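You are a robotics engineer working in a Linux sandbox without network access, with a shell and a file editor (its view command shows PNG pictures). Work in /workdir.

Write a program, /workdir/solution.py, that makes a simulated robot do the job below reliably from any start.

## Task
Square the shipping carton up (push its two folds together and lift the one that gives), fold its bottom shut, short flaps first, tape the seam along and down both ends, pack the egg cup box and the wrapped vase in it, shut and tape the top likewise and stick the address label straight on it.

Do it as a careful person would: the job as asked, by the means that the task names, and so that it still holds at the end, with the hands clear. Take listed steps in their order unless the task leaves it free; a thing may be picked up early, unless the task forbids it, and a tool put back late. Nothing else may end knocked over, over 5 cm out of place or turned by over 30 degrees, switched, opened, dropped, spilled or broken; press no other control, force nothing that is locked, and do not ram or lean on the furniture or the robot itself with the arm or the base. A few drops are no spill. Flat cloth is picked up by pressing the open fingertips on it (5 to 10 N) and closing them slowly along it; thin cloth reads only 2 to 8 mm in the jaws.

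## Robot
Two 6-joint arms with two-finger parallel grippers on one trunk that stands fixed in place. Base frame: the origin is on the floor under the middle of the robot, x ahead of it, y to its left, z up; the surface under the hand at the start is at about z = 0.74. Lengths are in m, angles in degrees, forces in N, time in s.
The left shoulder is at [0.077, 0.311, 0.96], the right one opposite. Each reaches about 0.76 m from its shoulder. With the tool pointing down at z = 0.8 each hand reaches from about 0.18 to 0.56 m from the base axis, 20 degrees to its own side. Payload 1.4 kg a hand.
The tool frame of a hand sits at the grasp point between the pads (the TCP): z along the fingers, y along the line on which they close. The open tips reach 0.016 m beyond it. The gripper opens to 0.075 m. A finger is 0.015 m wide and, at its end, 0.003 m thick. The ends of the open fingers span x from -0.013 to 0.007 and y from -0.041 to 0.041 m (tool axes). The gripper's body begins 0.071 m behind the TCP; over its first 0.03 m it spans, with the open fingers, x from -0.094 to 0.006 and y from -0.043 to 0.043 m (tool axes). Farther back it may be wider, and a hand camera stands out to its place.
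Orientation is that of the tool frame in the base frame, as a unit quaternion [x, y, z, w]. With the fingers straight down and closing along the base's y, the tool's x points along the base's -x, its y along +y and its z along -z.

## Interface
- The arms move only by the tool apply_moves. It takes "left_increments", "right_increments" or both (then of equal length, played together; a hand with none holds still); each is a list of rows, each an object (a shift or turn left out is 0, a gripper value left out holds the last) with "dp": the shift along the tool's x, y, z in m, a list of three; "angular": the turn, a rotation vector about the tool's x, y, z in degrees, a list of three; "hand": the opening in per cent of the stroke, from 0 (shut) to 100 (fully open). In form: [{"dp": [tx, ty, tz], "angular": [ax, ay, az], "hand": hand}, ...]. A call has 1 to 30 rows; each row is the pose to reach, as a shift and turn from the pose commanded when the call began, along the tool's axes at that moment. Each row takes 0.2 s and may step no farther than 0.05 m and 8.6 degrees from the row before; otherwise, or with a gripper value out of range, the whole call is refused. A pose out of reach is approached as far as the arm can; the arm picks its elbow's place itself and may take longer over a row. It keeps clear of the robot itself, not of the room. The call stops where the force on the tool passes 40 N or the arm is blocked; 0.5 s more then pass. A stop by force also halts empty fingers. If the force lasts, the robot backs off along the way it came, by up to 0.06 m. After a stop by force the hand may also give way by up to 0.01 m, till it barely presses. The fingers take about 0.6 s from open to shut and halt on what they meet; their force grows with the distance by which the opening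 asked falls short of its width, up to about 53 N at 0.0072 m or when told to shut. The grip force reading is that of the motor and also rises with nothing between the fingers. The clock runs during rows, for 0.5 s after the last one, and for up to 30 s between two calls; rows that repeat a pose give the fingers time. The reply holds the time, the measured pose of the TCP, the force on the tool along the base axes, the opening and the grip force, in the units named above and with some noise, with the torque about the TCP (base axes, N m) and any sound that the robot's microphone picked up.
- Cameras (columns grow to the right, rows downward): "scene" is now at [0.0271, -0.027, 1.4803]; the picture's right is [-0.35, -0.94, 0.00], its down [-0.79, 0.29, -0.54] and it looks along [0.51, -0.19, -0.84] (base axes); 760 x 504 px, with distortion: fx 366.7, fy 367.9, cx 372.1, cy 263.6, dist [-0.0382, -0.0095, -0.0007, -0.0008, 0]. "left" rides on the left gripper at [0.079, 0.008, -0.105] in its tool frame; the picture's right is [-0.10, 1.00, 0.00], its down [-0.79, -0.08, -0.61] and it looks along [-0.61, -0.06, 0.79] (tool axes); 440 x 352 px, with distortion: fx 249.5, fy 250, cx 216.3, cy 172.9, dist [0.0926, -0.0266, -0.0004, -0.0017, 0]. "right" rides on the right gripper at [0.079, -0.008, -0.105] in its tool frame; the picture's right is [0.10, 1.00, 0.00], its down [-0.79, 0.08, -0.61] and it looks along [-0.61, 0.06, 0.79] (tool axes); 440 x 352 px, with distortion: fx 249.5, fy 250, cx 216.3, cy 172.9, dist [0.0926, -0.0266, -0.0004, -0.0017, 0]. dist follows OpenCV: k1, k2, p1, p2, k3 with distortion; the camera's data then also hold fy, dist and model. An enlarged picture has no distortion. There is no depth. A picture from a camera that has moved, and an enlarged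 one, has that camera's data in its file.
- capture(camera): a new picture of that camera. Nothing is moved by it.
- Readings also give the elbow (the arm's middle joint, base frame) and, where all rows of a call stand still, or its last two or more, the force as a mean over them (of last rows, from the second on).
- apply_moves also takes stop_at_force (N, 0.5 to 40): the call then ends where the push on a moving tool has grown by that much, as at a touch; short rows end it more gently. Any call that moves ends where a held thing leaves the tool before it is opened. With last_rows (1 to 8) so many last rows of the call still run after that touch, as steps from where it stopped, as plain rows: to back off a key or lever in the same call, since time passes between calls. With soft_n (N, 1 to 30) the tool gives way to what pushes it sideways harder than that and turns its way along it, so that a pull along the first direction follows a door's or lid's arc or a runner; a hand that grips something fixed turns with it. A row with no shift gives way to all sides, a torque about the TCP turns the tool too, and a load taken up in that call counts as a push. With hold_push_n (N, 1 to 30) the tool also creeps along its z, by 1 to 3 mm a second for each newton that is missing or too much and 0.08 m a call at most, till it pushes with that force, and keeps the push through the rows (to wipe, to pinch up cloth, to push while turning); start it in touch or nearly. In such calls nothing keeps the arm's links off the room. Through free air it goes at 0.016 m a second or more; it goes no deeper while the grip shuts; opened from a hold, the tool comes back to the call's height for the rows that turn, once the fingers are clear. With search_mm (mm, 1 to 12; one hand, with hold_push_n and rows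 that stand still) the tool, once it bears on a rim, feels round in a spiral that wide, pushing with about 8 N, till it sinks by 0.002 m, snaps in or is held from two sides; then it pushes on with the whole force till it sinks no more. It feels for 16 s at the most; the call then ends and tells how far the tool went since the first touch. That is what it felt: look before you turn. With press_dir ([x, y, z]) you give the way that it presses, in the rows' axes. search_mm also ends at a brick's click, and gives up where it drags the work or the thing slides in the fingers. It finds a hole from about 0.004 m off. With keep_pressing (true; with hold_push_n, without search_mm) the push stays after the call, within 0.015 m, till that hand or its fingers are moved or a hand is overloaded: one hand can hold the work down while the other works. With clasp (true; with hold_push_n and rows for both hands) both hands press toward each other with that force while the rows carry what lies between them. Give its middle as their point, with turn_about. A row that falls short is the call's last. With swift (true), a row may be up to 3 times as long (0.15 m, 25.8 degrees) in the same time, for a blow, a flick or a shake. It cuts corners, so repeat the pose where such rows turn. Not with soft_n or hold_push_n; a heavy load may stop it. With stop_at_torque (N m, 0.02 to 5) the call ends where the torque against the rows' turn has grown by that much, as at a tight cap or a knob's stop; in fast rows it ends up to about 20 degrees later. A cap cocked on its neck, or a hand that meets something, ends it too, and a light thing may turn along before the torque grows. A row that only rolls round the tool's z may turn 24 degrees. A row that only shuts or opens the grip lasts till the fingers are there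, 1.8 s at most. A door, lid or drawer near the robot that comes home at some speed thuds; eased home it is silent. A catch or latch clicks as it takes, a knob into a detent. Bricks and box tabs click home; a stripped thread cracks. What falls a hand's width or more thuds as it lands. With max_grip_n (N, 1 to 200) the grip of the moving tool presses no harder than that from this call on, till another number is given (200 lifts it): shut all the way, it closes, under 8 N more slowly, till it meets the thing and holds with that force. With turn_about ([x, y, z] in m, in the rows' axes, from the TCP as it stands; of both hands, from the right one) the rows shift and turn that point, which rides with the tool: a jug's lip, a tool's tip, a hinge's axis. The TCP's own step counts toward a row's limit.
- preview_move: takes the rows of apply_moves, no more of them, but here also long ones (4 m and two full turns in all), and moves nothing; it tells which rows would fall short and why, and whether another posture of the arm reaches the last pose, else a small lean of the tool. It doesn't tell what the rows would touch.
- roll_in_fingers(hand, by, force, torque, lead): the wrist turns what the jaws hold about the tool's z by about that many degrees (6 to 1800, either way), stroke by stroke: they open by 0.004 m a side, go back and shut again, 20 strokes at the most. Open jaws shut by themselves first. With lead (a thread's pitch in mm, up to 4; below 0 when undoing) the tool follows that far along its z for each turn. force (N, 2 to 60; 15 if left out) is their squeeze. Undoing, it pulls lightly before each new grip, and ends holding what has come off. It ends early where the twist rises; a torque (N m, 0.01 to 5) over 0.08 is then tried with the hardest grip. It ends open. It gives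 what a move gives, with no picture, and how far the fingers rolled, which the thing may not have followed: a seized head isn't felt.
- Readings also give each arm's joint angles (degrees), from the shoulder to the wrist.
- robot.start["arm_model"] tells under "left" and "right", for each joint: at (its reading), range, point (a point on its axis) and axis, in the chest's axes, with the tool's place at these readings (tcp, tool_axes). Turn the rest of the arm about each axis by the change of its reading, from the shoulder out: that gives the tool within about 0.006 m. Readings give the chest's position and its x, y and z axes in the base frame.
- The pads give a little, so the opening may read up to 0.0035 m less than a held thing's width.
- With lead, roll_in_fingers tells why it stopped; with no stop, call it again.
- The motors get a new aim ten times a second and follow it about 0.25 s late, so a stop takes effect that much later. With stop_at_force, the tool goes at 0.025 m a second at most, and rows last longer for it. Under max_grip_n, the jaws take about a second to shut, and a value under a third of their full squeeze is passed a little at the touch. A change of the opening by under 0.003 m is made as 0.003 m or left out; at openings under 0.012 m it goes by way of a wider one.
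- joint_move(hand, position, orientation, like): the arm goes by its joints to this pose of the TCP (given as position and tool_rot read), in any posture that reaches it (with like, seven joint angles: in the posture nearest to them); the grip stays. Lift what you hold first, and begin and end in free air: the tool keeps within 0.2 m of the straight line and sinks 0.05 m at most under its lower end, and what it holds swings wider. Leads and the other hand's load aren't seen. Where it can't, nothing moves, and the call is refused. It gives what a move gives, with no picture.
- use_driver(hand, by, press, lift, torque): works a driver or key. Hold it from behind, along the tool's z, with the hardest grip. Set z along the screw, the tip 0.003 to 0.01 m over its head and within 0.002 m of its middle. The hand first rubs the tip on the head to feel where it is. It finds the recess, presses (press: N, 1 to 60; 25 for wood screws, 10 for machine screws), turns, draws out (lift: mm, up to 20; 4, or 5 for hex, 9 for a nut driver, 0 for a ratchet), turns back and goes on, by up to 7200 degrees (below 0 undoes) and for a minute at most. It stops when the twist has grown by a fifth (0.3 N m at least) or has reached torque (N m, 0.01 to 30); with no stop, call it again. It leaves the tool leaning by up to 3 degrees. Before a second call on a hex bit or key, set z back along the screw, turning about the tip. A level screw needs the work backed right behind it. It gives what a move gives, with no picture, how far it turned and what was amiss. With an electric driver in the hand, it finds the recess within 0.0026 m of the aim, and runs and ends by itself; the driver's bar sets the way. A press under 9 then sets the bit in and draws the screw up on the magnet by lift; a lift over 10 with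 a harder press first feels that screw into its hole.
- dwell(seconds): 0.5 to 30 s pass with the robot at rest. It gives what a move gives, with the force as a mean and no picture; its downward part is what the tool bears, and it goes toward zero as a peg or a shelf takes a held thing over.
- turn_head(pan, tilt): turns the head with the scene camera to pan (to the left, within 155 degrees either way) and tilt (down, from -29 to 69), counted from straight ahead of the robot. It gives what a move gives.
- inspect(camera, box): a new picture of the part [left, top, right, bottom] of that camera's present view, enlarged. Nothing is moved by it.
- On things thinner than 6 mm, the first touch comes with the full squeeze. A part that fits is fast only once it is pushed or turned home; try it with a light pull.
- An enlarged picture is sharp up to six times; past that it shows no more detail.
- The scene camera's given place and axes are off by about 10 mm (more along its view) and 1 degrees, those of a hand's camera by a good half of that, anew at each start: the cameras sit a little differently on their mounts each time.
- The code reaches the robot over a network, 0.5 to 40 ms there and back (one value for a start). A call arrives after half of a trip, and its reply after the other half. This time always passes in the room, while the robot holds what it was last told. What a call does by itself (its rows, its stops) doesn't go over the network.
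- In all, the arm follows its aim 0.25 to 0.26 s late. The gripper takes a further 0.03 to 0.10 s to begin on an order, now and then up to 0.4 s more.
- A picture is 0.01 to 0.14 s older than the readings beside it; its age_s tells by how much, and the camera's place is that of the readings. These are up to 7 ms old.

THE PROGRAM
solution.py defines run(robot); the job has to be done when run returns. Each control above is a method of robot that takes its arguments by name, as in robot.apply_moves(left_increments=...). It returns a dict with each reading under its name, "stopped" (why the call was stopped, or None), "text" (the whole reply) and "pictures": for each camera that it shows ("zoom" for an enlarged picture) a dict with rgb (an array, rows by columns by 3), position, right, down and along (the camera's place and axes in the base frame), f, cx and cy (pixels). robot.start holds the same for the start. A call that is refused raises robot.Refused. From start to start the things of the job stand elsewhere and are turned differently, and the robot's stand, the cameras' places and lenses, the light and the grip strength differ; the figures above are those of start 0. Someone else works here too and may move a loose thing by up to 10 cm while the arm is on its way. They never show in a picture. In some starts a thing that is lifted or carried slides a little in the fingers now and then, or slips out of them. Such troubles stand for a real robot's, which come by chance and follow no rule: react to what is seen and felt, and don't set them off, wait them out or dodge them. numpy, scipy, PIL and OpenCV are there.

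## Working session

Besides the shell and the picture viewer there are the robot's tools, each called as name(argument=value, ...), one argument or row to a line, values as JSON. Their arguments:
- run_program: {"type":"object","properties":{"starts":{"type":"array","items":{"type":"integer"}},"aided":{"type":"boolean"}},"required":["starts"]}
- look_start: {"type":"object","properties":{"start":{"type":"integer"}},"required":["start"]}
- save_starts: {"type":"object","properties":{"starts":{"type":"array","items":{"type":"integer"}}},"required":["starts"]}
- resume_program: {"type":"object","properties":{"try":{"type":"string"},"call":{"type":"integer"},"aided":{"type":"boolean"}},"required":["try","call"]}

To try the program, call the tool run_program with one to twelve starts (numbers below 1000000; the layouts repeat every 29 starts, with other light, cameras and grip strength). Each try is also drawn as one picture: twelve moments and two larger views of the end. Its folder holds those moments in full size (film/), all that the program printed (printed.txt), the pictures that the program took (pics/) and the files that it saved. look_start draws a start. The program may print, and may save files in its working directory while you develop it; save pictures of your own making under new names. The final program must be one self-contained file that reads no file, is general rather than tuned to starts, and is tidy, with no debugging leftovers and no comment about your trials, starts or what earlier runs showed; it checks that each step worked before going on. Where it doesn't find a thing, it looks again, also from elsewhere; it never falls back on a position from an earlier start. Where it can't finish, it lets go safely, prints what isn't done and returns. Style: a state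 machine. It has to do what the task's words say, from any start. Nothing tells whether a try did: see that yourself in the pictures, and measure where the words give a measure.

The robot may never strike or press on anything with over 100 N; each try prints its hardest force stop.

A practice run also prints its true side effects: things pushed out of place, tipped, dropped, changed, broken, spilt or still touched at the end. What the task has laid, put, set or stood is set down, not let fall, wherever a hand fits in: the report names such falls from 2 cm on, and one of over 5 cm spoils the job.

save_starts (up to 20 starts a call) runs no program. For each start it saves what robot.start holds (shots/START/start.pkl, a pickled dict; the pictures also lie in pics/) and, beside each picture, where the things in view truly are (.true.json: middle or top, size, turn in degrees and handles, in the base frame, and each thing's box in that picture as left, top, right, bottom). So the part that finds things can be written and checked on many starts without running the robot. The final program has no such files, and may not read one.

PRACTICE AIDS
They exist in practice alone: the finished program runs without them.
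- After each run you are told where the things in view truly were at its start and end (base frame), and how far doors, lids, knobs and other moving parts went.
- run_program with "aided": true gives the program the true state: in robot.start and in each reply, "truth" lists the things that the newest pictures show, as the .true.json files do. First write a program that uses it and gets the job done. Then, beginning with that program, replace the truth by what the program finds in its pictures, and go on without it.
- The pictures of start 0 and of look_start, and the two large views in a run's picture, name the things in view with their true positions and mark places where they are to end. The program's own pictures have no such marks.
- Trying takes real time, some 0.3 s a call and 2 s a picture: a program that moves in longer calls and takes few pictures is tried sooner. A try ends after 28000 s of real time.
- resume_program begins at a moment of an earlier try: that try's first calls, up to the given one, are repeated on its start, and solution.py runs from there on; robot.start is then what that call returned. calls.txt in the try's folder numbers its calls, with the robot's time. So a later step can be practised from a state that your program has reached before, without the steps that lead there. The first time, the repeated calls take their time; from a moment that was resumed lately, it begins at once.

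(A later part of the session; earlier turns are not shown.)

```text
start 2906: the program ran to its end; ended at 1102 s after 805 calls; force stops 1, the hardest at 40 N; side effects: none; picture: runs/138_start2906/film.png
truly, at the start (base frame, m): shipping carton middle [0.53, 0.029, 0.742], turned -95.0 degrees; egg cup box middle [0.386, 0.19, 0.763], turned 121.0 degrees; shipping carton inside top [0.483, 0.034, 0.813], turned -95.0 degrees; wrapped vase middle [0.583, 0.255, 0.762], turned 35.0 degrees; address label middle [0.345, -0.354, 0.815], turned -78.0 degrees; shipping carton left bottom flap middle [0.448, 0.067, 0.748], turned to 0.0 degrees (shut 90.0, open 0.0); shipping carton front bottom flap middle [0.442, 0.037, 0.742], turned to 0.0 degrees (shut 90.0, open 0.0); shipping carton back bottom flap middle [0.429, -0.102, 0.751], turned to 0.0 degrees (shut 90.0, open 0.0); shipping carton right bottom flap middle [0.43, -0.132, 0.744], turned to -0.0 degrees (shut 90.0, open 0.0); shipping carton left wall middle [0.533, 0.059, 0.748], turned to 2.0 degrees (shut 90.0, open 0.0); shipping carton back wall middle [0.518, -0.11, 0.751], turned to 178.0 degrees (shut 90.0, open 0.0); shipping carton left top flap middle [0.618, 0.052, 0.748], turned to 0.0 degrees (shut 90.0, open 0.0); label feeder middle [0.371, -0.349, 0.777], turned -78.0 degrees; shipping carton front top flap middle [0.619, 0.021, 0.742], turned to 0.0 degrees (shut 90.0, open 0.0); shipping carton back top flap middle [0.606, -0.118, 0.751], turned to 0.0 degrees (shut 90.0, open 0.0)
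truly, at the end (base frame, m): shipping carton middle [0.476, -0.047, 0.795], turned -159.0 degrees; egg cup box middle [0.445, 0.048, 0.77], turned -158.0 degrees; shipping carton inside top [0.451, 0.02, 0.748], turned -159.0 degrees; wrapped vase middle [0.461, -0.02, 0.769], turned 20.0 degrees; address label middle [0.456, 0.003, 0.851], turned -69.0 degrees; label feeder middle [0.371, -0.349, 0.777], turned -78.0 degrees; shipping carton back wall middle [0.425, 0.087, 0.795], turned to 90.4 degrees (shut 90.0, open 0.0); shipping carton back top flap middle [0.437, 0.054, 0.848], turned to 90.1 degrees (shut 90.0, open 0.0); shipping carton front top flap middle [0.463, -0.014, 0.848], turned to 90.2 degrees (shut 90.0, open 0.0); shipping carton left top flap middle [0.512, 0.043, 0.844], turned to 89.9 degrees (shut 90.0, open 0.0); red tape gun middle [0.654, -0.426, 0.769], turned 66.0 degrees; shipping carton back bottom flap middle [0.437, 0.054, 0.742], turned to 90.0 degrees (shut 90.0, open 0.0); shipping carton left wall middle [0.546, 0.056, 0.795], turned to 89.6 degrees (shut 90.0, open 0.0); shipping carton left bottom flap middle [0.512, 0.043, 0.745], turned to 89.7 degrees (shut 90.0, open 0.0); shipping carton front bottom flap middle [0.463, -0.014, 0.742], turned to 90.0 degrees (shut 90.0, open 0.0)
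truly, parts that move: shipping carton left bottom flap turns from 90 (shut) to 0 (open) degrees: 0 at the start, 0 to 149.2 on the way, 89.7 at the end; shipping carton front bottom flap turns from 90 (shut) to 0 (open) degrees: 0 at the start, -2.4 to 90.3 on the way, 90 at the end; shipping carton back bottom flap turns from 90 (shut) to 0 (open) degrees: 0 at the start, -15.7 to 90.4 on the way, 90 at the end; shipping carton right bottom flap turns from 90 (shut) to 0 (open) degrees: -0 at the start, -0 to 150.2 on the way, 89.7 at the end; shipping carton left wall turns from 90 (shut) to 0 (open) degrees: 2 at the start, 2 to 135.1 on the way, 89.6 at the end; shipping carton back wall turns from 90 (shut) to 0 (open) degrees: 178 at the start, 45 to 178 on the way, 90.4 at the end; shipping carton left top flap turns from 90 (shut) to 0 (open) degrees: 0 at the start, -1.2 to 134.8 on the way, 89.9 at the end; shipping carton front top flap turns from 90 (shut) to 0 (open) degrees: 0 at the start, 0 to 90.3 on the way, 90.2 at the end
Trouble while trying to take the tape gun: the move was stopped: stopped in row 3 (right hand): the force on the tool passed its limit at 40 N (the readings are from after the stop); the commanded pose is now the measured one.
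  ~ 366 heard: snap
Trouble while trying to pick up a ware: the fingers landed on the wrapped vase.
  ~ 630 heard: rip, snap, rip
  ~ 670 heard: snap, rip
  ~ 676 heard: snap
 SURVEY@0 CLEAR@39 CLEAR@65 DRAW_IN@93 OPEN_UP@113 SQUARE@135 SQUARE@164 STAND_UP@167 FOLD_SHORT@184 FOLD_LONG@208 REACH_GUN@240 TAKE_GUN@246 REACH_GUN@268 REACH_GUN@281 TAKE_GUN@287 SET_GUN@304 TAPE_UP@317 TAPE_ALONG@328 TAPE_OVER@344 TAPE_DOWN@353 CUT_TAPE@362 CHECK_TAPE@368 LAY_GUN@378 TURN_OVER@392 TURN_OVER@422 FETCH2@426 FETCH2@446 PACK2@467 FETCH2@481 PACK2@498 FETCH2@511 FOLD_SHORT2@517 FOLD_LONG2@552 REACH_GUN2@592 TAKE_GUN2@598 SET_GUN2@616 TAPE_UP2@632 TAPE_ALONG2@642 TAPE_OVER2@657 TAPE_DOWN2@665 CUT_TAPE2@672 CHECK_TAPE2@678 LAY_GUN2@688 TAKE_LABEL2@702 STICK_LABEL2@755 RUB_LABEL2@777 TIDY2@793 -> DONE 798 1606s bb=90 bt=90 fb=90 ft=90 lb=89 lt=89 lw=89 rb=89 rt=89 front [0.476, -0.047, 0.795] -159/90
label [ 1. 18. 56.] 0 []

start 2907: the program ran to its end; ended at 1324 s after 950 calls; force stops 0; side effects: none; picture: runs/138_start2907/film.png
truly, at the start (base frame, m): shipping carton middle [0.503, 0.104, 0.742], turned -82.0 degrees; egg cup box middle [0.363, 0.283, 0.763], turned 3.0 degrees; shipping carton inside top [0.457, 0.098, 0.813], turned -82.0 degrees; wrapped vase middle [0.539, 0.334, 0.762], turned -61.0 degrees; address label middle [0.383, -0.276, 0.815], turned -101.0 degrees; shipping carton back bottom flap middle [0.435, -0.047, 0.751], turned to 0.0 degrees (shut 90.0, open 0.0); shipping carton front bottom flap middle [0.415, 0.092, 0.742], turned to 0.0 degrees (shut 90.0, open 0.0); shipping carton left bottom flap middle [0.415, 0.122, 0.748], turned to 0.0 degrees (shut 90.0, open 0.0); label feeder middle [0.408, -0.281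, 0.777], turned -101.0 degrees; shipping carton back wall middle [0.523, -0.034, 0.751], turned to 178.0 degrees (shut 90.0, open 0.0); shipping carton left wall middle [0.499, 0.134, 0.748], turned to 2.0 degrees (shut 90.0, open 0.0); shipping carton back top flap middle [0.611, -0.022, 0.751], turned to 0.0 degrees (shut 90.0, open 0.0)
truly, at the end (base frame, m): shipping carton middle [0.483, -0.044, 0.795], turned -158.0 degrees; egg cup box middle [0.443, 0.047, 0.77], turned 24.0 degrees; wrapped vase middle [0.472, -0.018, 0.769], turned 19.0 degrees; address label middle [0.463, 0.008, 0.85], turned -68.0 degrees; label feeder middle [0.408, -0.281, 0.777], turned -101.0 degrees; shipping carton back wall middle [0.428, 0.088, 0.795], turned to 90.6 degrees (shut 90.0, open 0.0); shipping carton back top flap middle [0.441, 0.055, 0.848], turned to 90.2 degrees (shut 90.0, open 0.0); shipping carton right top flap middle [0.394, -0.003, 0.844], turned to 89.9 degrees (shut 90.0, open 0.0); shipping carton left top flap middle [0.517, 0.047, 0.844], turned to 89.9 degrees (shut 90.0, open 0.0); shipping carton right wall middle [0.361, -0.017, 0.795], turned to 89.4 degrees (shut 90.0, open 0.0); shipping carton front top flap middle [0.47, -0.011, 0.848], turned to 90.2 degrees (shut 90.0, open 0.0); shipping carton left wall middle [0.55, 0.06, 0.795], turned to 89.4 degrees (shut 90.0, open 0.0); shipping carton left bottom flap middle [0.517, 0.047, 0.745], turned to 89.7 degrees (shut 90.0, open 0.0)
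truly, parts that move: shipping carton back bottom flap turns from 90 (shut) to 0 (open) degrees: 0 at the start, -16.5 to 90.4 on the way, 90 at the end; shipping carton front bottom flap turns from 90 (shut) to 0 (open) degrees: 0 at the start, -1.7 to 90.4 on the way, 90 at the end; shipping carton left bottom flap turns from 90 (shut) to 0 (open) degrees: 0 at the start, 0 to 148.7 on the way, 89.7 at the end; shipping carton back wall turns from 90 (shut) to 0 (open) degrees: 178 at the start, 45 to 178 on the way, 90.6 at the end; shipping carton left wall turns from 90 (shut) to 0 (open) degrees: 2 at the start, 2 to 135.1 on the way, 89.4 at the end; shipping carton back top flap turns from 90 (shut) to 0 (open) degrees: 0 at the start, -2.3 to 90.4 on the way, 90.2 at the end; shipping carton left top flap turns from 90 (shut) to 0 (open) degrees: 0 at the start, -0.1 to 137.1 on the way, 89.9 at the end; shipping carton front top flap turns from 90 (shut) to 0 (open) degrees: 0 at the start, -1.5 to 90.3 on the way, 90.2 at the end
  ! 175 right hand out of reach, approached as far as the arm can: row 1 (row 1: the arm can't take that pose from this posture; short by 0.0 m and 3.0 degrees)
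Trouble while trying to stand the carton up: the right arm is in the robot's own way.
  ~ 429 heard: snap
  ~ 710 heard: snap, rip
  ~ 716 heard: snap
Trouble while trying to lay the tape gun down: the move was stopped: stopped in row 5 (right hand): the held thing left the tool; the commanded pose is now the measured one.
Trouble while trying to put the tape gun back: the move was stopped: stopped in row 6 (right hand): the arm was blocked (hand on something outside); the commanded pose is now the measured one.
Trouble while trying to put the tape gun back: the move was stopped: stopped in row 6 (right hand): the arm was blocked (hand on something outside); the commanded pose is now the measured one.
Could not put the tape gun back.
 SURVEY@0 CLEAR@39 CLEAR@62 DRAW_IN@83 OPEN_UP@109 SQUARE@131 SQUARE@160 STAND_UP@163 STAND_UP@183 FOLD_SHORT@187 FOLD_LONG@221 REACH_GUN@257 REACH_GUN@273 REACH_GUN@287 REACH_GUN@302 REACH_GUN@316 REACH_GUN@331 REACH_GUN@344 TAKE_GUN@350 SET_GUN@366 TAPE_UP@381 TAPE_ALONG@392 TAPE_OVER@408 TAPE_DOWN@416 CUT_TAPE@425 CHECK_TAPE@431 LAY_GUN@441 TURN_OVER@457 TURN_OVER@486 FETCH2@490 PACK2@507 FETCH2@521 PACK2@537 FETCH2@550 FOLD_SHORT2@556 FOLD_LONG2@593 REACH_GUN2@633 TAKE_GUN2@639 SET_GUN2@658 TAPE_UP2@671 TAPE_ALONG2@681 TAPE_OVER2@697 TAPE_DOWN2@705 CUT_TAPE2@712 CHECK_TAPE2@718 LAY_GUN2@728 LAY_GUN2@741 TAKE_LABEL2@743 STICK_LABEL2@780 RUB_LABEL2@799 TIDY2@815 TIDY2@835 TIDY2@850 TIDY2@870 TIDY2@885 TIDY2@900 TIDY2@915 TIDY2@930 -> TIDY 948 1732s bb=90 bt=90 fb=90 ft=90 lb=89 lt=89 lw=89 rb=89 rt=89 front [0.483, -0.044, 0.795] -158/90

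start 2909: the program ran to its end; ended at 1037 s after 741 calls; force stops 0; side effects: none; picture: runs/138_start2909/film.png
truly, at the start (base frame, m): shipping carton middle [0.442, 0.008, 0.742], turned -73.0 degrees; egg cup box middle [0.359, 0.194, 0.763], turned 15.0 degrees; shipping carton inside top [0.397, -0.006, 0.813], turned -73.0 degrees; wrapped vase middle [0.534, 0.256, 0.762], turned 42.0 degrees; address label middle [0.462, -0.341, 0.815], turned -78.0 degrees; shipping carton back bottom flap middle [0.398, -0.152, 0.751], turned to 0.0 degrees (shut 90.0, open 0.0); shipping carton front bottom flap middle [0.357, -0.018, 0.742], turned to 0.0 degrees (shut 90.0, open 0.0); shipping carton left bottom flap middle [0.352, 0.012, 0.748], turned to 0.0 degrees (shut 90.0, open 0.0); shipping carton left wall middle [0.434, 0.037, 0.748], turned to 2.0 degrees (shut 90.0, open 0.0); shipping carton back wall middle [0.483, -0.126, 0.751], turned to 178.0 degrees (shut 90.0, open 0.0); shipping carton left top flap middle [0.515, 0.061, 0.748], turned to 0.0 degrees (shut 90.0, open 0.0); shipping carton front top flap middle [0.527, 0.034, 0.742], turned to 0.0 degrees (shut 90.0, open 0.0); shipping carton back top flap middle [0.568, -0.1, 0.751], turned to 0.0 degrees (shut 90.0, open 0.0); label feeder middle [0.487, -0.336, 0.777], turned -78.0 degrees
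truly, at the end (base frame, m): shipping carton middle [0.476, -0.049, 0.795], turned -160.0 degrees; egg cup box middle [0.444, 0.045, 0.77], turned 21.0 degrees; shipping carton inside top [0.451, 0.018, 0.748], turned -160.0 degrees; wrapped vase middle [0.467, -0.02, 0.769], turned 19.0 degrees; address label middle [0.458, 0.0, 0.85], turned -70.0 degrees; label feeder middle [0.487, -0.336, 0.777], turned -78.0 degrees; shipping carton back wall middle [0.425, 0.085, 0.795], turned to 90.4 degrees (shut 90.0, open 0.0); shipping carton back top flap middle [0.438, 0.052, 0.848], turned to 90.1 degrees (shut 90.0, open 0.0); shipping carton left top flap middle [0.513, 0.041, 0.844], turned to 89.9 degrees (shut 90.0, open 0.0); shipping carton front top flap middle [0.464, -0.016, 0.848], turned to 90.3 degrees (shut 90.0, open 0.0); shipping carton right wall middle [0.355, -0.018, 0.795], turned to 89.6 degrees (shut 90.0, open 0.0); shipping carton back bottom flap middle [0.438, 0.052, 0.742], turned to 90.0 degrees (shut 90.0, open 0.0); shipping carton left wall middle [0.546, 0.054, 0.795], turned to 89.6 degrees (shut 90.0, open 0.0); shipping carton left bottom flap middle [0.513, 0.041, 0.745], turned to 89.7 degrees (shut 90.0, open 0.0); red tape gun middle [0.713, -0.383, 0.769], turned 87.0 degrees
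truly, parts that move: shipping carton back bottom flap turns from 90 (shut) to 0 (open) degrees: 0 at the start, -15.7 to 90.4 on the way, 90 at the end; shipping carton front bottom flap turns from 90 (shut) to 0 (open) degrees: 0 at the start, -1 to 90.4 on the way, 90 at the end; shipping carton left bottom flap turns from 90 (shut) to 0 (open) degrees: 0 at the start, 0 to 150.3 on the way, 89.7 at the end; shipping carton left wall turns from 90 (shut) to 0 (open) degrees: 2 at the start, 2 to 135.1 on the way, 89.6 at the end; shipping carton back wall turns from 90 (shut) to 0 (open) degrees: 178 at the start, 45 to 178 on the way, 90.4 at the end; shipping carton left top flap turns from 90 (shut) to 0 (open) degrees: 0 at the start, -1 to 134.9 on the way, 89.9 at the end; shipping carton front top flap turns from 90 (shut) to 0 (open) degrees: 0 at the start, -1 to 90.3 on the way, 90.3 at the end; shipping carton back top flap turns from 90 (shut) to 0 (open) degrees: 0 at the start, -0.9 to 90.3 on the way, 90.1 at the end
  ~ 351 heard: snap
  ~ 584 heard: rip, snap, rip
  ~ 624 heard: snap, rip
  ~ 629 heard: snap, rip
  ~ 636 heard: snap
 SURVEY@0 CLEAR@39 CLEAR@62 DRAW_IN@81 OPEN_UP@98 SQUARE@120 SQUARE@147 STAND_UP@150 FOLD_SHORT@167 FOLD_LONG@202 REACH_GUN@240 REACH_GUN@253 REACH_GUN@266 TAKE_GUN@272 SET_GUN@289 TAPE_UP@302 TAPE_ALONG@313 TAPE_OVER@330 TAPE_DOWN@338 CUT_TAPE@347 CHECK_TAPE@353 LAY_GUN@363 TURN_OVER@377 TURN_OVER@407 FETCH2@411 PACK2@426 FETCH2@441 PACK2@457 FETCH2@471 FOLD_SHORT2@477 FOLD_LONG2@510 REACH_GUN2@548 TAKE_GUN2@554 SET_GUN2@570 TAPE_UP2@586 TAPE_ALONG2@597 TAPE_OVER2@612 TAPE_DOWN2@619 CUT_TAPE2@626 CHECK_TAPE2@631 LAY_GUN2@641 TAKE_LABEL2@657 STICK_LABEL2@695 RUB_LABEL2@714 TIDY2@729 -> DONE 734 1489s bb=90 bt=90 fb=90 ft=90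 lb=89 lt=89 lw=89 rb=89 rt=89 front [0.476, -0.049, 0.795] -160/90
label [-1. 19. 55.] -1 []

start 2910: the program ran to its end; ended at 1037 s after 736 calls; force stops 0; side effects: none; picture: runs/138_start2910/film.png
truly, at the start (base frame, m): shipping carton middle [0.451, 0.056, 0.742], turned -88.0 degrees; egg cup box middle [0.449, 0.23, 0.763], turned -111.0 degrees; shipping carton inside top [0.404, 0.054, 0.813], turned -88.0 degrees; wrapped vase middle [0.597, 0.264, 0.762], turned -113.0 degrees; address label middle [0.416, -0.272, 0.815], turned -106.0 degrees; shipping carton back bottom flap middle [0.368, -0.087, 0.751], turned to 0.0 degrees (shut 90.0, open 0.0); shipping carton left bottom flap middle [0.365, 0.083, 0.748], turned to 0.0 degrees (shut 90.0, open 0.0); shipping carton front bottom flap middle [0.362, 0.053, 0.742], turned to 0.0 degrees (shut 90.0, open 0.0); shipping carton left wall middle [0.45, 0.086, 0.748], turned to 2.0 degrees (shut 90.0, open 0.0); shipping carton back wall middle [0.456, -0.084, 0.751], turned to 178.0 degrees (shut 90.0, open 0.0); label feeder middle [0.441, -0.279, 0.777], turned -106.0 degrees; shipping carton left top flap middle [0.535, 0.089, 0.748], turned to 0.0 degrees (shut 90.0, open 0.0); shipping carton front top flap middle [0.54, 0.059, 0.742], turned to 0.0 degrees (shut 90.0, open 0.0); shipping carton back top flap middle [0.545, -0.08, 0.751], turned to 0.0 degrees (shut 90.0, open 0.0)
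truly, at the end (base frame, m): shipping carton middle [0.474, -0.05, 0.795], turned -162.0 degrees; egg cup box middle [0.444, 0.045, 0.77], turned -161.0 degrees; shipping carton inside top [0.452, 0.018, 0.748], turned -162.0 degrees; wrapped vase middle [0.468, -0.02, 0.769], turned -161.0 degrees; address label middle [0.458, 0.003, 0.851], turned -71.0 degrees; label feeder middle [0.441, -0.279, 0.777], turned -106.0 degrees; shipping carton back wall middle [0.428, 0.086, 0.795], turned to 90.4 degrees (shut 90.0, open 0.0); shipping carton back top flap middle [0.44, 0.053, 0.848], turned to 90.1 degrees (shut 90.0, open 0.0); shipping carton left top flap middle [0.514, 0.039, 0.844], turned to 89.9 degrees (shut 90.0, open 0.0); shipping carton front top flap middle [0.463, -0.016, 0.848], turned to 90.2 degrees (shut 90.0, open 0.0); shipping carton right wall middle [0.355, -0.014, 0.795], turned to 89.6 degrees (shut 90.0, open 0.0); shipping carton back bottom flap middle [0.44, 0.053, 0.742], turned to 90.0 degrees (shut 90.0, open 0.0); shipping carton left wall middle [0.548, 0.051, 0.795], turned to 89.6 degrees (shut 90.0, open 0.0); shipping carton left bottom flap middle [0.514, 0.039, 0.745], turned to 89.7 degrees (shut 90.0, open 0.0)
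truly, parts that move: shipping carton back bottom flap turns from 90 (shut) to 0 (open) degrees: 0 at the start, -16.1 to 90.4 on the way, 90 at the end; shipping carton left bottom flap turns from 90 (shut) to 0 (open) degrees: 0 at the start, 0 to 149.3 on the way, 89.7 at the end; shipping carton front bottom flap turns from 90 (shut) to 0 (open) degrees: 0 at the start, -1.7 to 90.3 on the way, 90 at the end; shipping carton left wall turns from 90 (shut) to 0 (open) degrees: 2 at the start, 2 to 135.1 on the way, 89.6 at the end; shipping carton back wall turns from 90 (shut) to 0 (open) degrees: 178 at the start, 45 to 178 on the way, 90.4 at the end; shipping carton left top flap turns from 90 (shut) to 0 (open) degrees: 0 at the start, -0.1 to 135 on the way, 89.9 at the end; shipping carton front top flap turns from 90 (shut) to 0 (open) degrees: 0 at the start, -0.5 to 90.3 on the way, 90.2 at the end; shipping carton back top flap turns from 90 (shut) to 0 (open) degrees: 0 at the start, -2.6 to 90.4 on the way, 90.1 at the end
  ~ 344 heard: snap
  ~ 621 heard: snap, rip
  ~ 625 heard: snap, rip
  ~ 632 heard: snap
 SURVEY@0 CLEAR@39 CLEAR@62 DRAW_IN@84 OPEN_UP@102 SQUARE@122 SQUARE@151 STAND_UP@154 FOLD_SHORT@172 FOLD_LONG@208 REACH_GUN@244 REACH_GUN@259 TAKE_GUN@265 SET_GUN@281 TAPE_UP@297 TAPE_ALONG@308 TAPE_OVER@323 TAPE_DOWN@331 CUT_TAPE@340 CHECK_TAPE@346 LAY_GUN@356 TURN_OVER@372 TURN_OVER@403 FETCH2@407 PACK2@422 FETCH2@435 PACK2@452 FETCH2@464 FOLD_SHORT2@470 FOLD_LONG2@505 REACH_GUN2@543 TAKE_GUN2@549 SET_GUN2@567 TAPE_UP2@582 TAPE_ALONG2@591 TAPE_OVER2@608 TAPE_DOWN2@616 CUT_TAPE2@623 CHECK_TAPE2@627 LAY_GUN2@637 TAKE_LABEL2@651 STICK_LABEL2@688 RUB_LABEL2@709 TIDY2@724 -> DONE 729 1546s bb=90 bt=90 fb=90 ft=90 lb=89 lt=89 lw=89 rb=89 rt=89 front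 [0.474, -0.05, 0.795] -162/90
label [-1. 17. 56.] 0 []

start 2912: the program ran to its end; ended at 1107 s after 801 calls; force stops 0; side effects: none; picture: runs/138_start2912/film.png
truly, at the start (base frame, m): shipping carton middle [0.497, 0.05, 0.742], turned -104.0 degrees; egg cup box middle [0.532, 0.284, 0.763], turned -112.0 degrees; shipping carton inside top [0.451, 0.061, 0.813], turned -104.0 degrees; wrapped vase middle [0.643, 0.234, 0.762], turned -83.0 degrees; address label middle [0.393, -0.257, 0.815], turned -117.0 degrees; shipping carton back bottom flap middle [0.378, -0.065, 0.751], turned to 0.0 degrees (shut 90.0, open 0.0); shipping carton back wall middle [0.464, -0.086, 0.751], turned to 178.0 degrees (shut 90.0, open 0.0); shipping carton front bottom flap middle [0.411, 0.071, 0.742], turned to 0.0 degrees (shut 90.0, open 0.0); shipping carton left bottom flap middle [0.421, 0.099, 0.748], turned to 0.0 degrees (shut 90.0, open 0.0); label feeder middle [0.416, -0.269, 0.777], turned -117.0 degrees; shipping carton left wall middle [0.504, 0.079, 0.748], turned to 2.0 degrees (shut 90.0, open 0.0); shipping carton back top flap middle [0.55, -0.107, 0.751], turned to 0.0 degrees (shut 90.0, open 0.0); shipping carton front top flap middle [0.583, 0.029, 0.742], turned to 0.0 degrees (shut 90.0, open 0.0); shipping carton left top flap middle [0.587, 0.06, 0.748], turned to 0.0 degrees (shut 90.0, open 0.0)
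truly, at the end (base frame, m): shipping carton middle [0.407, -0.129, 0.795], turned 162.0 degrees; egg cup box middle [0.444, -0.047, 0.77], turned 163.0 degrees; wrapped vase middle [0.406, -0.102, 0.769], turned 162.0 degrees; address label middle [0.393, -0.257, 0.815], turned -117.0 degrees; label feeder middle [0.416, -0.269, 0.777], turned -117.0 degrees; shipping carton front top flap middle [0.413, -0.111, 0.878], turned to 33.9 degrees (shut 90.0, open 0.0); shipping carton right top flap middle [0.366, -0.041, 0.847], turned to 85.2 degrees (shut 90.0, open 0.0); shipping carton left top flap middle [0.493, -0.082, 0.848], turned to 84.3 degrees (shut 90.0, open 0.0); shipping carton front bottom flap middle [0.418, -0.095, 0.742], turned to 89.8 degrees (shut 90.0, open 0.0); shipping carton left wall middle [0.526, -0.093, 0.795], turned to 90.2 degrees (shut 90.0, open 0.0); shipping carton right wall middle [0.333, -0.029, 0.795], turned to 90.2 degrees (shut 90.0, open 0.0); shipping carton back top flap middle [0.45, 0.001, 0.884], turned to 10.0 degrees (shut 90.0, open 0.0); shipping carton left bottom flap middle [0.492, -0.082, 0.746], turned to 89.7 degrees (shut 90.0, open 0.0); red tape gun middle [0.671, -0.34, 0.769], turned 76.0 degrees; shipping carton back wall middle [0.452, 0.007, 0.795], turned to 89.8 degrees (shut 90.0, open 0.0); shipping carton back bottom flap middle [0.441, -0.027, 0.742], turned to 89.8 degrees (shut 90.0, open 0.0)
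truly, parts that move: shipping carton back bottom flap turns from 90 (shut) to 0 (open) degrees: 0 at the start, -16.7 to 90.4 on the way, 89.8 at the end; shipping carton back wall turns from 90 (shut) to 0 (open) degrees: 178 at the start, 45 to 178 on the way, 89.8 at the end; shipping carton front bottom flap turns from 90 (shut) to 0 (open) degrees: 0 at the start, -1.5 to 90.4 on the way, 89.8 at the end; shipping carton left bottom flap turns from 90 (shut) to 0 (open) degrees: 0 at the start, 0 to 149.3 on the way, 89.7 at the end; shipping carton left wall turns from 90 (shut) to 0 (open) degrees: 2 at the start, 2 to 135 on the way, 90.2 at the end; shipping carton back top flap turns from 90 (shut) to 0 (open) degrees: 0 at the start, -2.4 to 31.1 on the way, 10 at the end; shipping carton front top flap turns from 90 (shut) to 0 (open) degrees: 0 at the start, -0.3 to 76.5 on the way, 33.9 at the end; shipping carton left top flap turns from 90 (shut) to 0 (open) degrees: 0 at the start, -0.6 to 134.8 on the way, 84.3 at the end
Trouble while trying to move the wares out of the way: the egg cup box is not where it was laid.
  ~ 457 heard: snap
Trouble while trying to fold the long flaps: the standing carton is not to be seen.
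  ! 675 right hand out of reach, approached as far as the arm can: row 4 (row 4: the arm would meet the robot's body; short by 0.008 m and 0.0 degrees)
Trouble while trying to fold the long flaps: the right arm is in the robot's own way.
Trouble while trying to fold the long flaps: the left fingers missed the flap.
Trouble while trying to fold the long flaps: the left fingers missed the flap.
Trouble while trying to fold the long flaps: the left fingers missed the flap.
Could not fold the long flaps.
 SURVEY@0 CLEAR@39 CLEAR@67 CLEAR@92 DRAW_IN@113 OPEN_UP@143 SQUARE@164 SQUARE@192 STAND_UP@195 FOLD_SHORT@212 FOLD_LONG@247 FOLD_LONG@287 REACH_GUN@331 REACH_GUN@345 REACH_GUN@359 REACH_GUN@372 TAKE_GUN@378 SET_GUN@394 TAPE_UP@412 TAPE_ALONG@421 TAPE_OVER@437 TAPE_DOWN@444 CUT_TAPE@453 CHECK_TAPE@459 LAY_GUN@469 TURN_OVER@483 TURN_OVER@512 FETCH2@516 PACK2@531 FETCH2@545 PACK2@560 FETCH2@574 FOLD_SHORT2@580 FOLD_LONG2@615 FOLD_LONG2@672 FOLD_LONG2@686 FOLD_LONG2@701 FOLD_LONG2@716 FOLD_LONG2@728 -> FOLD_LONG 799 1490s bb=89 bt=10 fb=89 ft=33 lb=89 lt=84 lw=90 rb=89 rt=85 front [0.407, -0.129, 0.795] 162/90

start 2914: the program ran to its end; ended at 1138 s after 821 calls; force stops 0; side effects: none; picture: runs/138_start2914/film.png
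truly, at the start (base frame, m): egg cup box middle [0.427, 0.344, 0.763], turned -148.0 degrees; shipping carton inside top [0.408, 0.143, 0.813], turned -129.0 degrees; wrapped vase middle [0.58, 0.31, 0.762], turned -15.0 degrees; address label middle [0.432, -0.286, 0.815], turned -58.0 degrees; shipping carton right bottom flap middle [0.271, 0.035, 0.744], turned to -0.0 degrees (shut 90.0, open 0.0); shipping carton back wall middle [0.356, 0.005, 0.751], turned to 178.0 degrees (shut 90.0, open 0.0); shipping carton back bottom flap middle [0.287, 0.061, 0.751], turned to 0.0 degrees (shut 90.0, open 0.0); shipping carton back top flap middle [0.425, -0.052, 0.751], turned to 0.0 degrees (shut 90.0, open 0.0); shipping carton front bottom flap middle [0.376, 0.169, 0.742], turned to 0.0 degrees (shut 90.0, open 0.0); shipping carton left bottom flap middle [0.398, 0.19, 0.748], turned to 0.0 degrees (shut 90.0, open 0.0); shipping carton left wall middle [0.464, 0.136, 0.748], turned to 2.0 degrees (shut 90.0, open 0.0); shipping carton front top flap middle [0.513, 0.057, 0.742], turned to 0.0 degrees (shut 90.0, open 0.0); shipping carton left top flap middle [0.529, 0.082, 0.748], turned to 0.0 degrees (shut 90.0, open 0.0); label feeder middle [0.455, -0.273, 0.777], turned -58.0 degrees
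truly, at the end (base frame, m): shipping carton middle [0.482, -0.051, 0.795], turned -159.0 degrees; egg cup box middle [0.445, 0.042, 0.77], turned -159.0 degrees; address label middle [0.467, -0.002, 0.85], turned -69.0 degrees; label feeder middle [0.455, -0.273, 0.777], turned -58.0 degrees; shipping carton back wall middle [0.429, 0.083, 0.795], turned to 90.7 degrees (shut 90.0, open 0.0); shipping carton back top flap middle [0.442, 0.05, 0.848], turned to 90.1 degrees (shut 90.0, open 0.0); shipping carton right wall middle [0.36, -0.021, 0.795], turned to 89.3 degrees (shut 90.0, open 0.0); shipping carton front top flap middle [0.469, -0.017, 0.848], turned to 90.2 degrees (shut 90.0, open 0.0); shipping carton left top flap middle [0.517, 0.04, 0.844], turned to 89.9 degrees (shut 90.0, open 0.0); shipping carton back bottom flap middle [0.442, 0.05, 0.742], turned to 90.0 degrees (shut 90.0, open 0.0); shipping carton left wall middle [0.55, 0.053, 0.795], turned to 89.3 degrees (shut 90.0, open 0.0)
truly, parts that move: shipping carton right bottom flap turns from 90 (shut) to 0 (open) degrees: -0 at the start, -0 to 150.7 on the way, 89.7 at the end; shipping carton back wall turns from 90 (shut) to 0 (open) degrees: 178 at the start, 45 to 178 on the way, 90.7 at the end; shipping carton back bottom flap turns from 90 (shut) to 0 (open) degrees: 0 at the start, -16 to 90.4 on the way, 90 at the end; shipping carton back top flap turns from 90 (shut) to 0 (open) degrees: 0 at the start, -0.8 to 90.4 on the way, 90.1 at the end; shipping carton front bottom flap turns from 90 (shut) to 0 (open) degrees: 0 at the start, -2.3 to 90.3 on the way, 90 at the end; shipping carton left bottom flap turns from 90 (shut) to 0 (open) degrees: 0 at the start, 0 to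 148.6 on the way, 89.7 at the end; shipping carton left wall turns from 90 (shut) to 0 (open) degrees: 2 at the start, 2 to 135 on the way, 89.3 at the end; shipping carton front top flap turns from 90 (shut) to 0 (open) degrees: 0 at the start, -0.7 to 90.3 on the way, 90.2 at the end
  ~ 377 heard: snap
Trouble while trying to pick up a ware: the wrapped vase is not in the hand.
  ~ 674 heard: snap, rip
  ~ 680 heard: snap
 SURVEY@0 CLEAR@39 CLEAR@60 DRAW_IN@81 OPEN_UP@119 SQUARE@140 SQUARE@167 STAND_UP@170 FOLD_SHORT@187 FOLD_LONG@222 REACH_GUN@259 REACH_GUN@273 REACH_GUN@289 TAKE_GUN@295 SET_GUN@313 TAPE_UP@328 TAPE_ALONG@340 TAPE_OVER@356 TAPE_DOWN@364 CUT_TAPE@373 CHECK_TAPE@379 LAY_GUN@389 TURN_OVER@403 TURN_OVER@434 FETCH2@438 FETCH2@458 PACK2@475 FETCH2@488 PACK2@505 FETCH2@518 FOLD_SHORT2@524 FOLD_LONG2@556 REACH_GUN2@598 TAKE_GUN2@604 SET_GUN2@621 TAPE_UP2@635 TAPE_ALONG2@645 TAPE_OVER2@662 TAPE_DOWN2@669 CUT_TAPE2@676 CHECK_TAPE2@682 LAY_GUN2@692 TAKE_LABEL2@707 STICK_LABEL2@744 RUB_LABEL2@763 TIDY2@779 TIDY2@794 TIDY2@809 -> DONE 814 1539s bb=90 bt=90 fb=90 ft=90 lb=89 lt=89 lw=89 rb=89 rt=89 front [0.482, -0.051, 0.795] -159/90
label [-5. 21. 55.] 0 []

start 2920: the program ran to its end; ended at 1279 s after 903 calls; force stops 0; side effects: none; picture: runs/138_start2920/film.png
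truly, at the start (base frame, m): egg cup box middle [0.542, 0.18, 0.763], turned -159.0 degrees; shipping carton inside top [0.429, -0.027, 0.813], turned -101.0 degrees; wrapped vase middle [0.675, 0.145, 0.762], turned -114.0 degrees; address label middle [0.356, -0.326, 0.815], turned -106.0 degrees; shipping carton back bottom flap middle [0.362, -0.157, 0.751], turned to 0.0 degrees (shut 90.0, open 0.0); shipping carton back wall middle [0.45, -0.173, 0.751], turned to 178.0 degrees (shut 90.0, open 0.0); shipping carton front bottom flap middle [0.388, -0.019, 0.742], turned to 0.0 degrees (shut 90.0, open 0.0); shipping carton left bottom flap middle [0.398, 0.009, 0.748], turned to 0.0 degrees (shut 90.0, open 0.0); label feeder middle [0.381, -0.333, 0.777], turned -106.0 degrees; shipping carton left wall middle [0.481, -0.006, 0.748], turned to 2.0 degrees (shut 90.0, open 0.0); shipping carton back top flap middle [0.537, -0.19, 0.751], turned to 0.0 degrees (shut 90.0, open 0.0); shipping carton front top flap middle [0.563, -0.052, 0.742], turned to 0.0 degrees (shut 90.0, open 0.0); shipping carton left top flap middle [0.565, -0.022, 0.748], turned to 0.0 degrees (shut 90.0, open 0.0)
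truly, at the end (base frame, m): shipping carton middle [0.478, -0.046, 0.795], turned -161.0 degrees; egg cup box middle [0.447, 0.049, 0.77], turned -159.0 degrees; wrapped vase middle [0.47, -0.015, 0.769], turned 20.0 degrees; address label middle [0.462, 0.006, 0.85], turned -70.0 degrees; label feeder middle [0.381, -0.333, 0.777], turned -106.0 degrees; shipping carton back wall middle [0.43, 0.09, 0.795], turned to 90.3 degrees (shut 90.0, open 0.0); shipping carton back top flap middle [0.442, 0.056, 0.848], turned to 90.1 degrees (shut 90.0, open 0.0); shipping carton left top flap middle [0.517, 0.044, 0.844], turned to 89.9 degrees (shut 90.0, open 0.0); shipping carton front top flap middle [0.466, -0.012, 0.848], turned to 90.2 degrees (shut 90.0, open 0.0); shipping carton right wall middle [0.358, -0.011, 0.795], turned to 89.7 degrees (shut 90.0, open 0.0); shipping carton left wall middle [0.55, 0.056, 0.795], turned to 89.7 degrees (shut 90.0, open 0.0)
truly, parts that move: shipping carton back bottom flap turns from 90 (shut) to 0 (open) degrees: 0 at the start, -15.4 to 90.4 on the way, 90 at the end; shipping carton back wall turns from 90 (shut) to 0 (open) degrees: 178 at the start, 45 to 178 on the way, 90.3 at the end; shipping carton front bottom flap turns from 90 (shut) to 0 (open) degrees: 0 at the start, -1.9 to 90.4 on the way, 90 at the end; shipping carton left bottom flap turns from 90 (shut) to 0 (open) degrees: 0 at the start, 0 to 149.8 on the way, 89.7 at the end; shipping carton left wall turns from 90 (shut) to 0 (open) degrees: 2 at the start, 2 to 135.1 on the way, 89.7 at the end; shipping carton back top flap turns from 90 (shut) to 0 (open) degrees: 0 at the start, -2.4 to 90.4 on the way, 90.1 at the end; shipping carton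 front top flap turns from 90 (shut) to 0 (open) degrees: 0 at the start, -1.6 to 90.3 on the way, 90.2 at the end; shipping carton left top flap turns from 90 (shut) to 0 (open) degrees: 0 at the start, -1.6 to 134.9 on the way, 89.9 at the end
  ~ 471 heard: snap
  ~ 757 heard: snap, rip
  ~ 763 heard: snap
 SURVEY@0 CLEAR@39 CLEAR@64 CLEAR@85 DRAW_IN@108 OPEN_UP@126 SQUARE@147 SQUARE@175 STAND_UP@178 FOLD_SHORT@195 FOLD_LONG@232 REACH_GUN@265 REACH_GUN@280 REACH_GUN@293 REACH_GUN@308 REACH_GUN@324 REACH_GUN@340 REACH_GUN@356 REACH_GUN@371 REACH_GUN@386 TAKE_GUN@392 SET_GUN@409 TAPE_UP@424 TAPE_ALONG@434 TAPE_OVER@451 TAPE_DOWN@458 CUT_TAPE@467 CHECK_TAPE@473 LAY_GUN@483 TURN_OVER@499 TURN_OVER@530 FETCH2@534 PACK2@553 FETCH2@566 PACK2@584 FETCH2@596 FOLD_SHORT2@602 FOLD_LONG2@636 REACH_GUN2@678 TAKE_GUN2@684 SET_GUN2@704 TAPE_UP2@719 TAPE_ALONG2@728 TAPE_OVER2@743 TAPE_DOWN2@751 CUT_TAPE2@759 CHECK_TAPE2@765 LAY_GUN2@775 TAKE_LABEL2@790 STICK_LABEL2@826 RUB_LABEL2@847 TIDY2@863 TIDY2@877 TIDY2@891 -> DONE 896 1700s bb=90 bt=90 fb=90 ft=90 lb=89 lt=89 lw=89 rb=89 rt=89 front [0.478, -0.046, 0.795] -161/90
label [-2. 18. 55.] 1 []
```

```bash
cd /workdir; cat dev/t.sh; cat dev/src/55_square*.py
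```

```text
t () 
{ 
    sed 's/bb=90 //; s/fb=90 //; s/lb=89 //; s/rb=89 //' runs/$1/trace.txt | awk -v a=$2 -v b=$3 '{n=($1=="=="?$3:$1)} n>=a && n<=b' | cut -c1-${4:-190}
}
# ---------------------------------------------------------------------------- skills: squaring up

def drag_flat(rig, flat, to, turn):
    """Press two fingertips on the flat carton, slide its middle to `to` and turn it by `turn`."""
    def spot(arm, part):
        return flat.centre + part * (to - flat.centre) + 0.085 * arm.side * heading(90 + turn * (part - 0.5))

    def tips(part, up=0.0, press=0, pull=0.0):
        return {arm: Goal(spot(arm, part) + (0.011 + up) * Z, aim(yaw_of(spot(arm, 0.5) - arm.base), 62), 0,
                          press * (pull * unit(spot(arm, part + 0.1) - spot(arm, part)) - Z), TIP)
                for arm in rig.arms}

    rig.fly(tips(0, 0.06))
    rig.move(tips(0, 0.02))
    rig.settle(*rig.arms)
    rig.move(tips(0), tips(0, 0, 7), speed=0.04)
    strokes = int(np.ceil(max(norm(to - flat.centre) / 0.04, abs(turn) / 15)))
    rig.track(*[tips(part, 0, 7, 0.35) for part in np.linspace(0, 1, strokes + 1)[1:]],
              tips(1, 0, 7, 0.2), speed=0.06, bearing=True)
    rig.relax()
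    rig.move(tips(1), tips(1, 0.06), speed=0.08)
    rig.rest()


def upper_fold(low_fold, tube, angle):
    """Where the fold that gives is at this opening, given the one that stays on the table."""
    return low_fold + (LONG + 0.002 + 0.142 * cos(angle)) * tube.ex + (0.002 + 0.142 * sin(angle)) * Z


def diagonal(tube, angle, torque):
    """The push on the upper fold, toward the lower one, that opens the tube with this torque."""
    way = -unit(upper_fold(0, tube, angle))
    return way * torque / (SHORT * norm(np.cross(cos(angle) * tube.ex + sin(angle) * Z, way)))


def pop_open(rig, flat, hinge):
    """Push the two folds together, lift the one that gives, and bend the tube past square.

    The flat tube buckles only if each fold is touched at its hinge; that of the fold that gives is
    taken to be `hinge` high.  One right finger stands on the table and the other parts from it, up
    a slope that meets the fold at that height.
    """
    left, right = rig.arms
    heel, width = np.array([0, 0.003, 0.016]), 0.012

    def edge(side):
        return np.array([0, side * (width / 2 + 0.0035), 0.016])

    def stop(point, pitch=54, push=(0, 0, 0)):
        return Goal(point, frame(cos(pitch) * flat.ex - sin(pitch) * Z, x=-flat.ey), 0, push, heel)

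    def pusher(point, lean=16, angle=0, push=(0, 0, 0), side=-1):
        return Goal(point, rot(flat.ey, lean) @ aim(flat.yaw + 90, 87 - angle / 4), width, push, edge(side))

    def squeeze(angle, lean, push):
        backing = -0.9 * push * (1, 1, 0) - 8 * Z
        return {left: stop(low - 0.002 * flat.ex, np.interp(angle, (40, 95), (54, 33)), backing),
                right: pusher(upper_fold(low, flat, angle), lean, angle, push, 1)}

    def pressing(angle, lean, force):
        return squeeze(angle, lean, -force * unit(upper_fold(0, flat, angle)))

    def span():
        return norm(right.at(edge(1)) - left.at(heel))

    low, foot = flat.at(-0.011), flat.at(LONG + SHORT + 0.026)
    rig.fly({left: stop(low + 0.06 * Z), right: pusher(foot + 0.08 * Z)})
    rig.move({left: stop(low + 0.02 * Z), right: pusher(foot + 0.02 * Z)})
    rig.settle(left, right)
    rig.move({left: stop(low), right: pusher(foot)},
             {left: stop(low, push=-8 * Z), right: pusher(foot, push=-4 * Z)}, speed=0.03)
    foot, low = right.at(edge(-1)), flat.at((left.at(heel) - flat.point) @ flat.ex)
    gap = (foot - low) @ flat.ex - LONG - SHORT - 0.005
    lean, width = atan2(hinge, gap), np.hypot(hinge, gap) - 0.003
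    rig.move({right: pusher(foot, lean, push=-4 * Z)})
    rig.move(pressing(3, lean, 5), pressing(12, 20, 6), speed=0.04)
    if span() > LONG + SHORT - 0.015:
        rig.move(pressing(25, 27, 7), pressing(25, 27, 23), speed=0.05, turn=15)
        rig.move(pressing(31, 24, 17), pressing(38, 20, 12), pressing(48, 16, 9), speed=0.04)
    if span() < LONG + SHORT - 0.02 and right.position[2] > TABLE + 0.09:
        rig.track(*[squeeze(angle, 22 - angle / 7, diagonal(flat, angle, 0.42)) for angle in range(58, 110, 10)],
                  speed=0.08, bearing=True)
        rig.relax()
        rig.move(*[squeeze(angle, 10, diagonal(flat, angle, torque))
                   for angle, torque in ((90, 0.25), (75, 0.12), (60, 0))], speed=0.08)
    else:
        rig.move(pressing(20, 16, 5), pressing(7, 16, 4), pressing(7, 16, 0), speed=0.05)
    rig.move({left: Goal(left.aimed() - 0.04 * flat.ex + 0.03 * Z),
              right: Goal(right.aimed() + 0.02 * flat.ex + 0.03 * Z)}, speed=0.06)
    rig.move({left: Goal(left.aimed() + 0.08 * Z, rot(flat.ey, 15) @ left.wanted[1]),
              right: Goal(right.aimed() + 0.015 * flat.ex + 0.04 * Z)})
    rig.rest()


def shove(rig, tube, to):
    """Push the lying tube along with the open fingers on its lower fold till it lies as `to` does."""
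    arm = rig.left

    def fingers(place, along, up=0.012):
        return {arm: Goal(place.at(along, 0, up), aim(place.yaw, 60, 180), OPEN, at=TIP)}

    rig.fly(fingers(tube, -0.05, 0.1))
    rig.move(fingers(tube, -0.02))
    rig.settle(arm)
    rig.track(*[fingers(tube.toward(to, part), 0.003) for part in (0, 0.15, 0.4, 0.7, 1)], speed=0.07)
    rig.move(fingers(to, -0.05, 0.06))
    rig.rest(arm)


def set_square(rig, tube, hold):
    """Fold the tube over as far as it goes and hold it there, so that it springs back to square."""
    left, right = rig.arms
    edge, low = np.array([-0.003, 0.003, 0.016]), tube.at(-0.012)

    def stop(back=0.0, up=0.0, down=0):
        return Goal(low - back * tube.ex + up * Z, rot(tube.ey, -58) @ aim(tube.yaw + 90, 62), 0, -down * Z, edge)

    def fork(angle, effort=1.0, off=0.0):
        """The open fingers astride the upper fold; they part as it widens."""
        inward = -cos(angle / 2) * tube.ex - sin(angle / 2) * Z
        steep = min(88, 42 + 1.5 * (angle - 100))
        way = -unit(upper_fold(0, tube, angle)) if angle < 100 else -cos(steep) * tube.ex - sin(steep) * Z
        torque = effort * min(0.45, 0.009 * max(angle - tube.angle, 0) + 0.05)
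        push = way * torque / (SHORT * norm(np.cross(cos(angle) * tube.ex + sin(angle) * Z, way)))
        return Goal(upper_fold(low, tube, angle) + (0.025 * cos(angle / 2) - off) * inward,
                    rot(tube.ey, 90 - angle / 2) @ aim(tube.yaw + 90, 78), 0.05 * sin(angle / 2), push, TIP)

    before = fork(tube.angle, 0, 0.07)
    rig.fly({left: stop(0.03, 0.06), right: Goal(before.point + 0.05 * Z, before.axes, before.width, at=TIP)})
    rig.move({left: stop(0.003, 0.015), right: before})
    rig.settle(left, right)
    rig.move({left: stop()}, {left: stop(down=8)}, speed=0.03)
    rig.move({right: fork(tube.angle)}, speed=0.05)
    rig.move(*[{right: fork(angle)} for angle in np.linspace(tube.angle, 118, 8)[1:]], speed=0.06)
    rig.move({right: fork(126), left: stop(0.002, 0.004)}, {right: fork(132), left: stop(0.07, 0.01)},
             {right: fork(137), left: stop(0.13, 0.03)}, speed=0.1)
    rig.go(right, push=-20 * Z - 1.5 * tube.ex, at=TIP)
    rig.wait(hold)
    rig.move(*[{right: fork(angle, effort)} for angle, effort in ((132, 0.6), (120, 0.3), (105, 0))],
             {right: fork(95, 0, 0.07)}, speed=0.08)
    rig.rest()


def stand_up(rig, tube, to):
    """Pinch the upper bottom flap and tip the tube onto its top flaps, to stand as `to` does."""
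    arm = rig.right
    start = tube.at(LONG / 2 + SHORT * cos(tube.angle) + 0.018, -0.105)
    end = to.at(0.018, SHORT / 2 + 0.001)

    def tipped(angle, bend, up=0.0):
        turn = wrap(to.yaw - tube.yaw) * angle / 90
        point = start + (end - start) * angle / 90 + (0.269 * sin(32.1 + angle) + up) * Z
        return Goal(point, rot(-heading(tube.yaw + turn), angle + bend) @ aim(tube.yaw + turn + 135, 0, -90))

    pinch = tipped(0, 22, 0.006)
    rig.fly({arm: Goal(pinch.point - 0.06 * tube.ey + 0.06 * tube.ex + 0.058 * Z,
                       rot(-tube.ex, 12) @ pinch.axes, 0.045)})
    rig.go(arm, pinch.point - 0.045 * tube.ey + 0.03 * tube.ex + 0.013 * Z, rot(-tube.ex, 8) @ pinch.axes)
    rig.settle(arm)
    rig.move({arm: pinch}, speed=0.06)
    rig.settle(arm)
    rig.jaws(arm, 0, force=25)
    check_pinched(arm)
    arm.carry(0.6)
    rig.move(*[{arm: tipped(angle, max(12, 22 - angle / 3))} for angle in (10, 20, 30, 45, 60, 75, 90)],
             speed=0.08, turn=25)
    arm.carry()
    rig.move({arm: tipped(90, 0, -0.003)}, speed=0.04)
    rig.jaws(arm, 0.038)
    rig.go(arm, arm.aimed() - 0.07 * arm.wanted[1][:, 2])
    rig.rest(arm)


def check_pinched(arm):
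    if not 0.0008 < arm.width < 0.012:
        raise Trouble(f"the {arm.name} fingers missed the flap")
```

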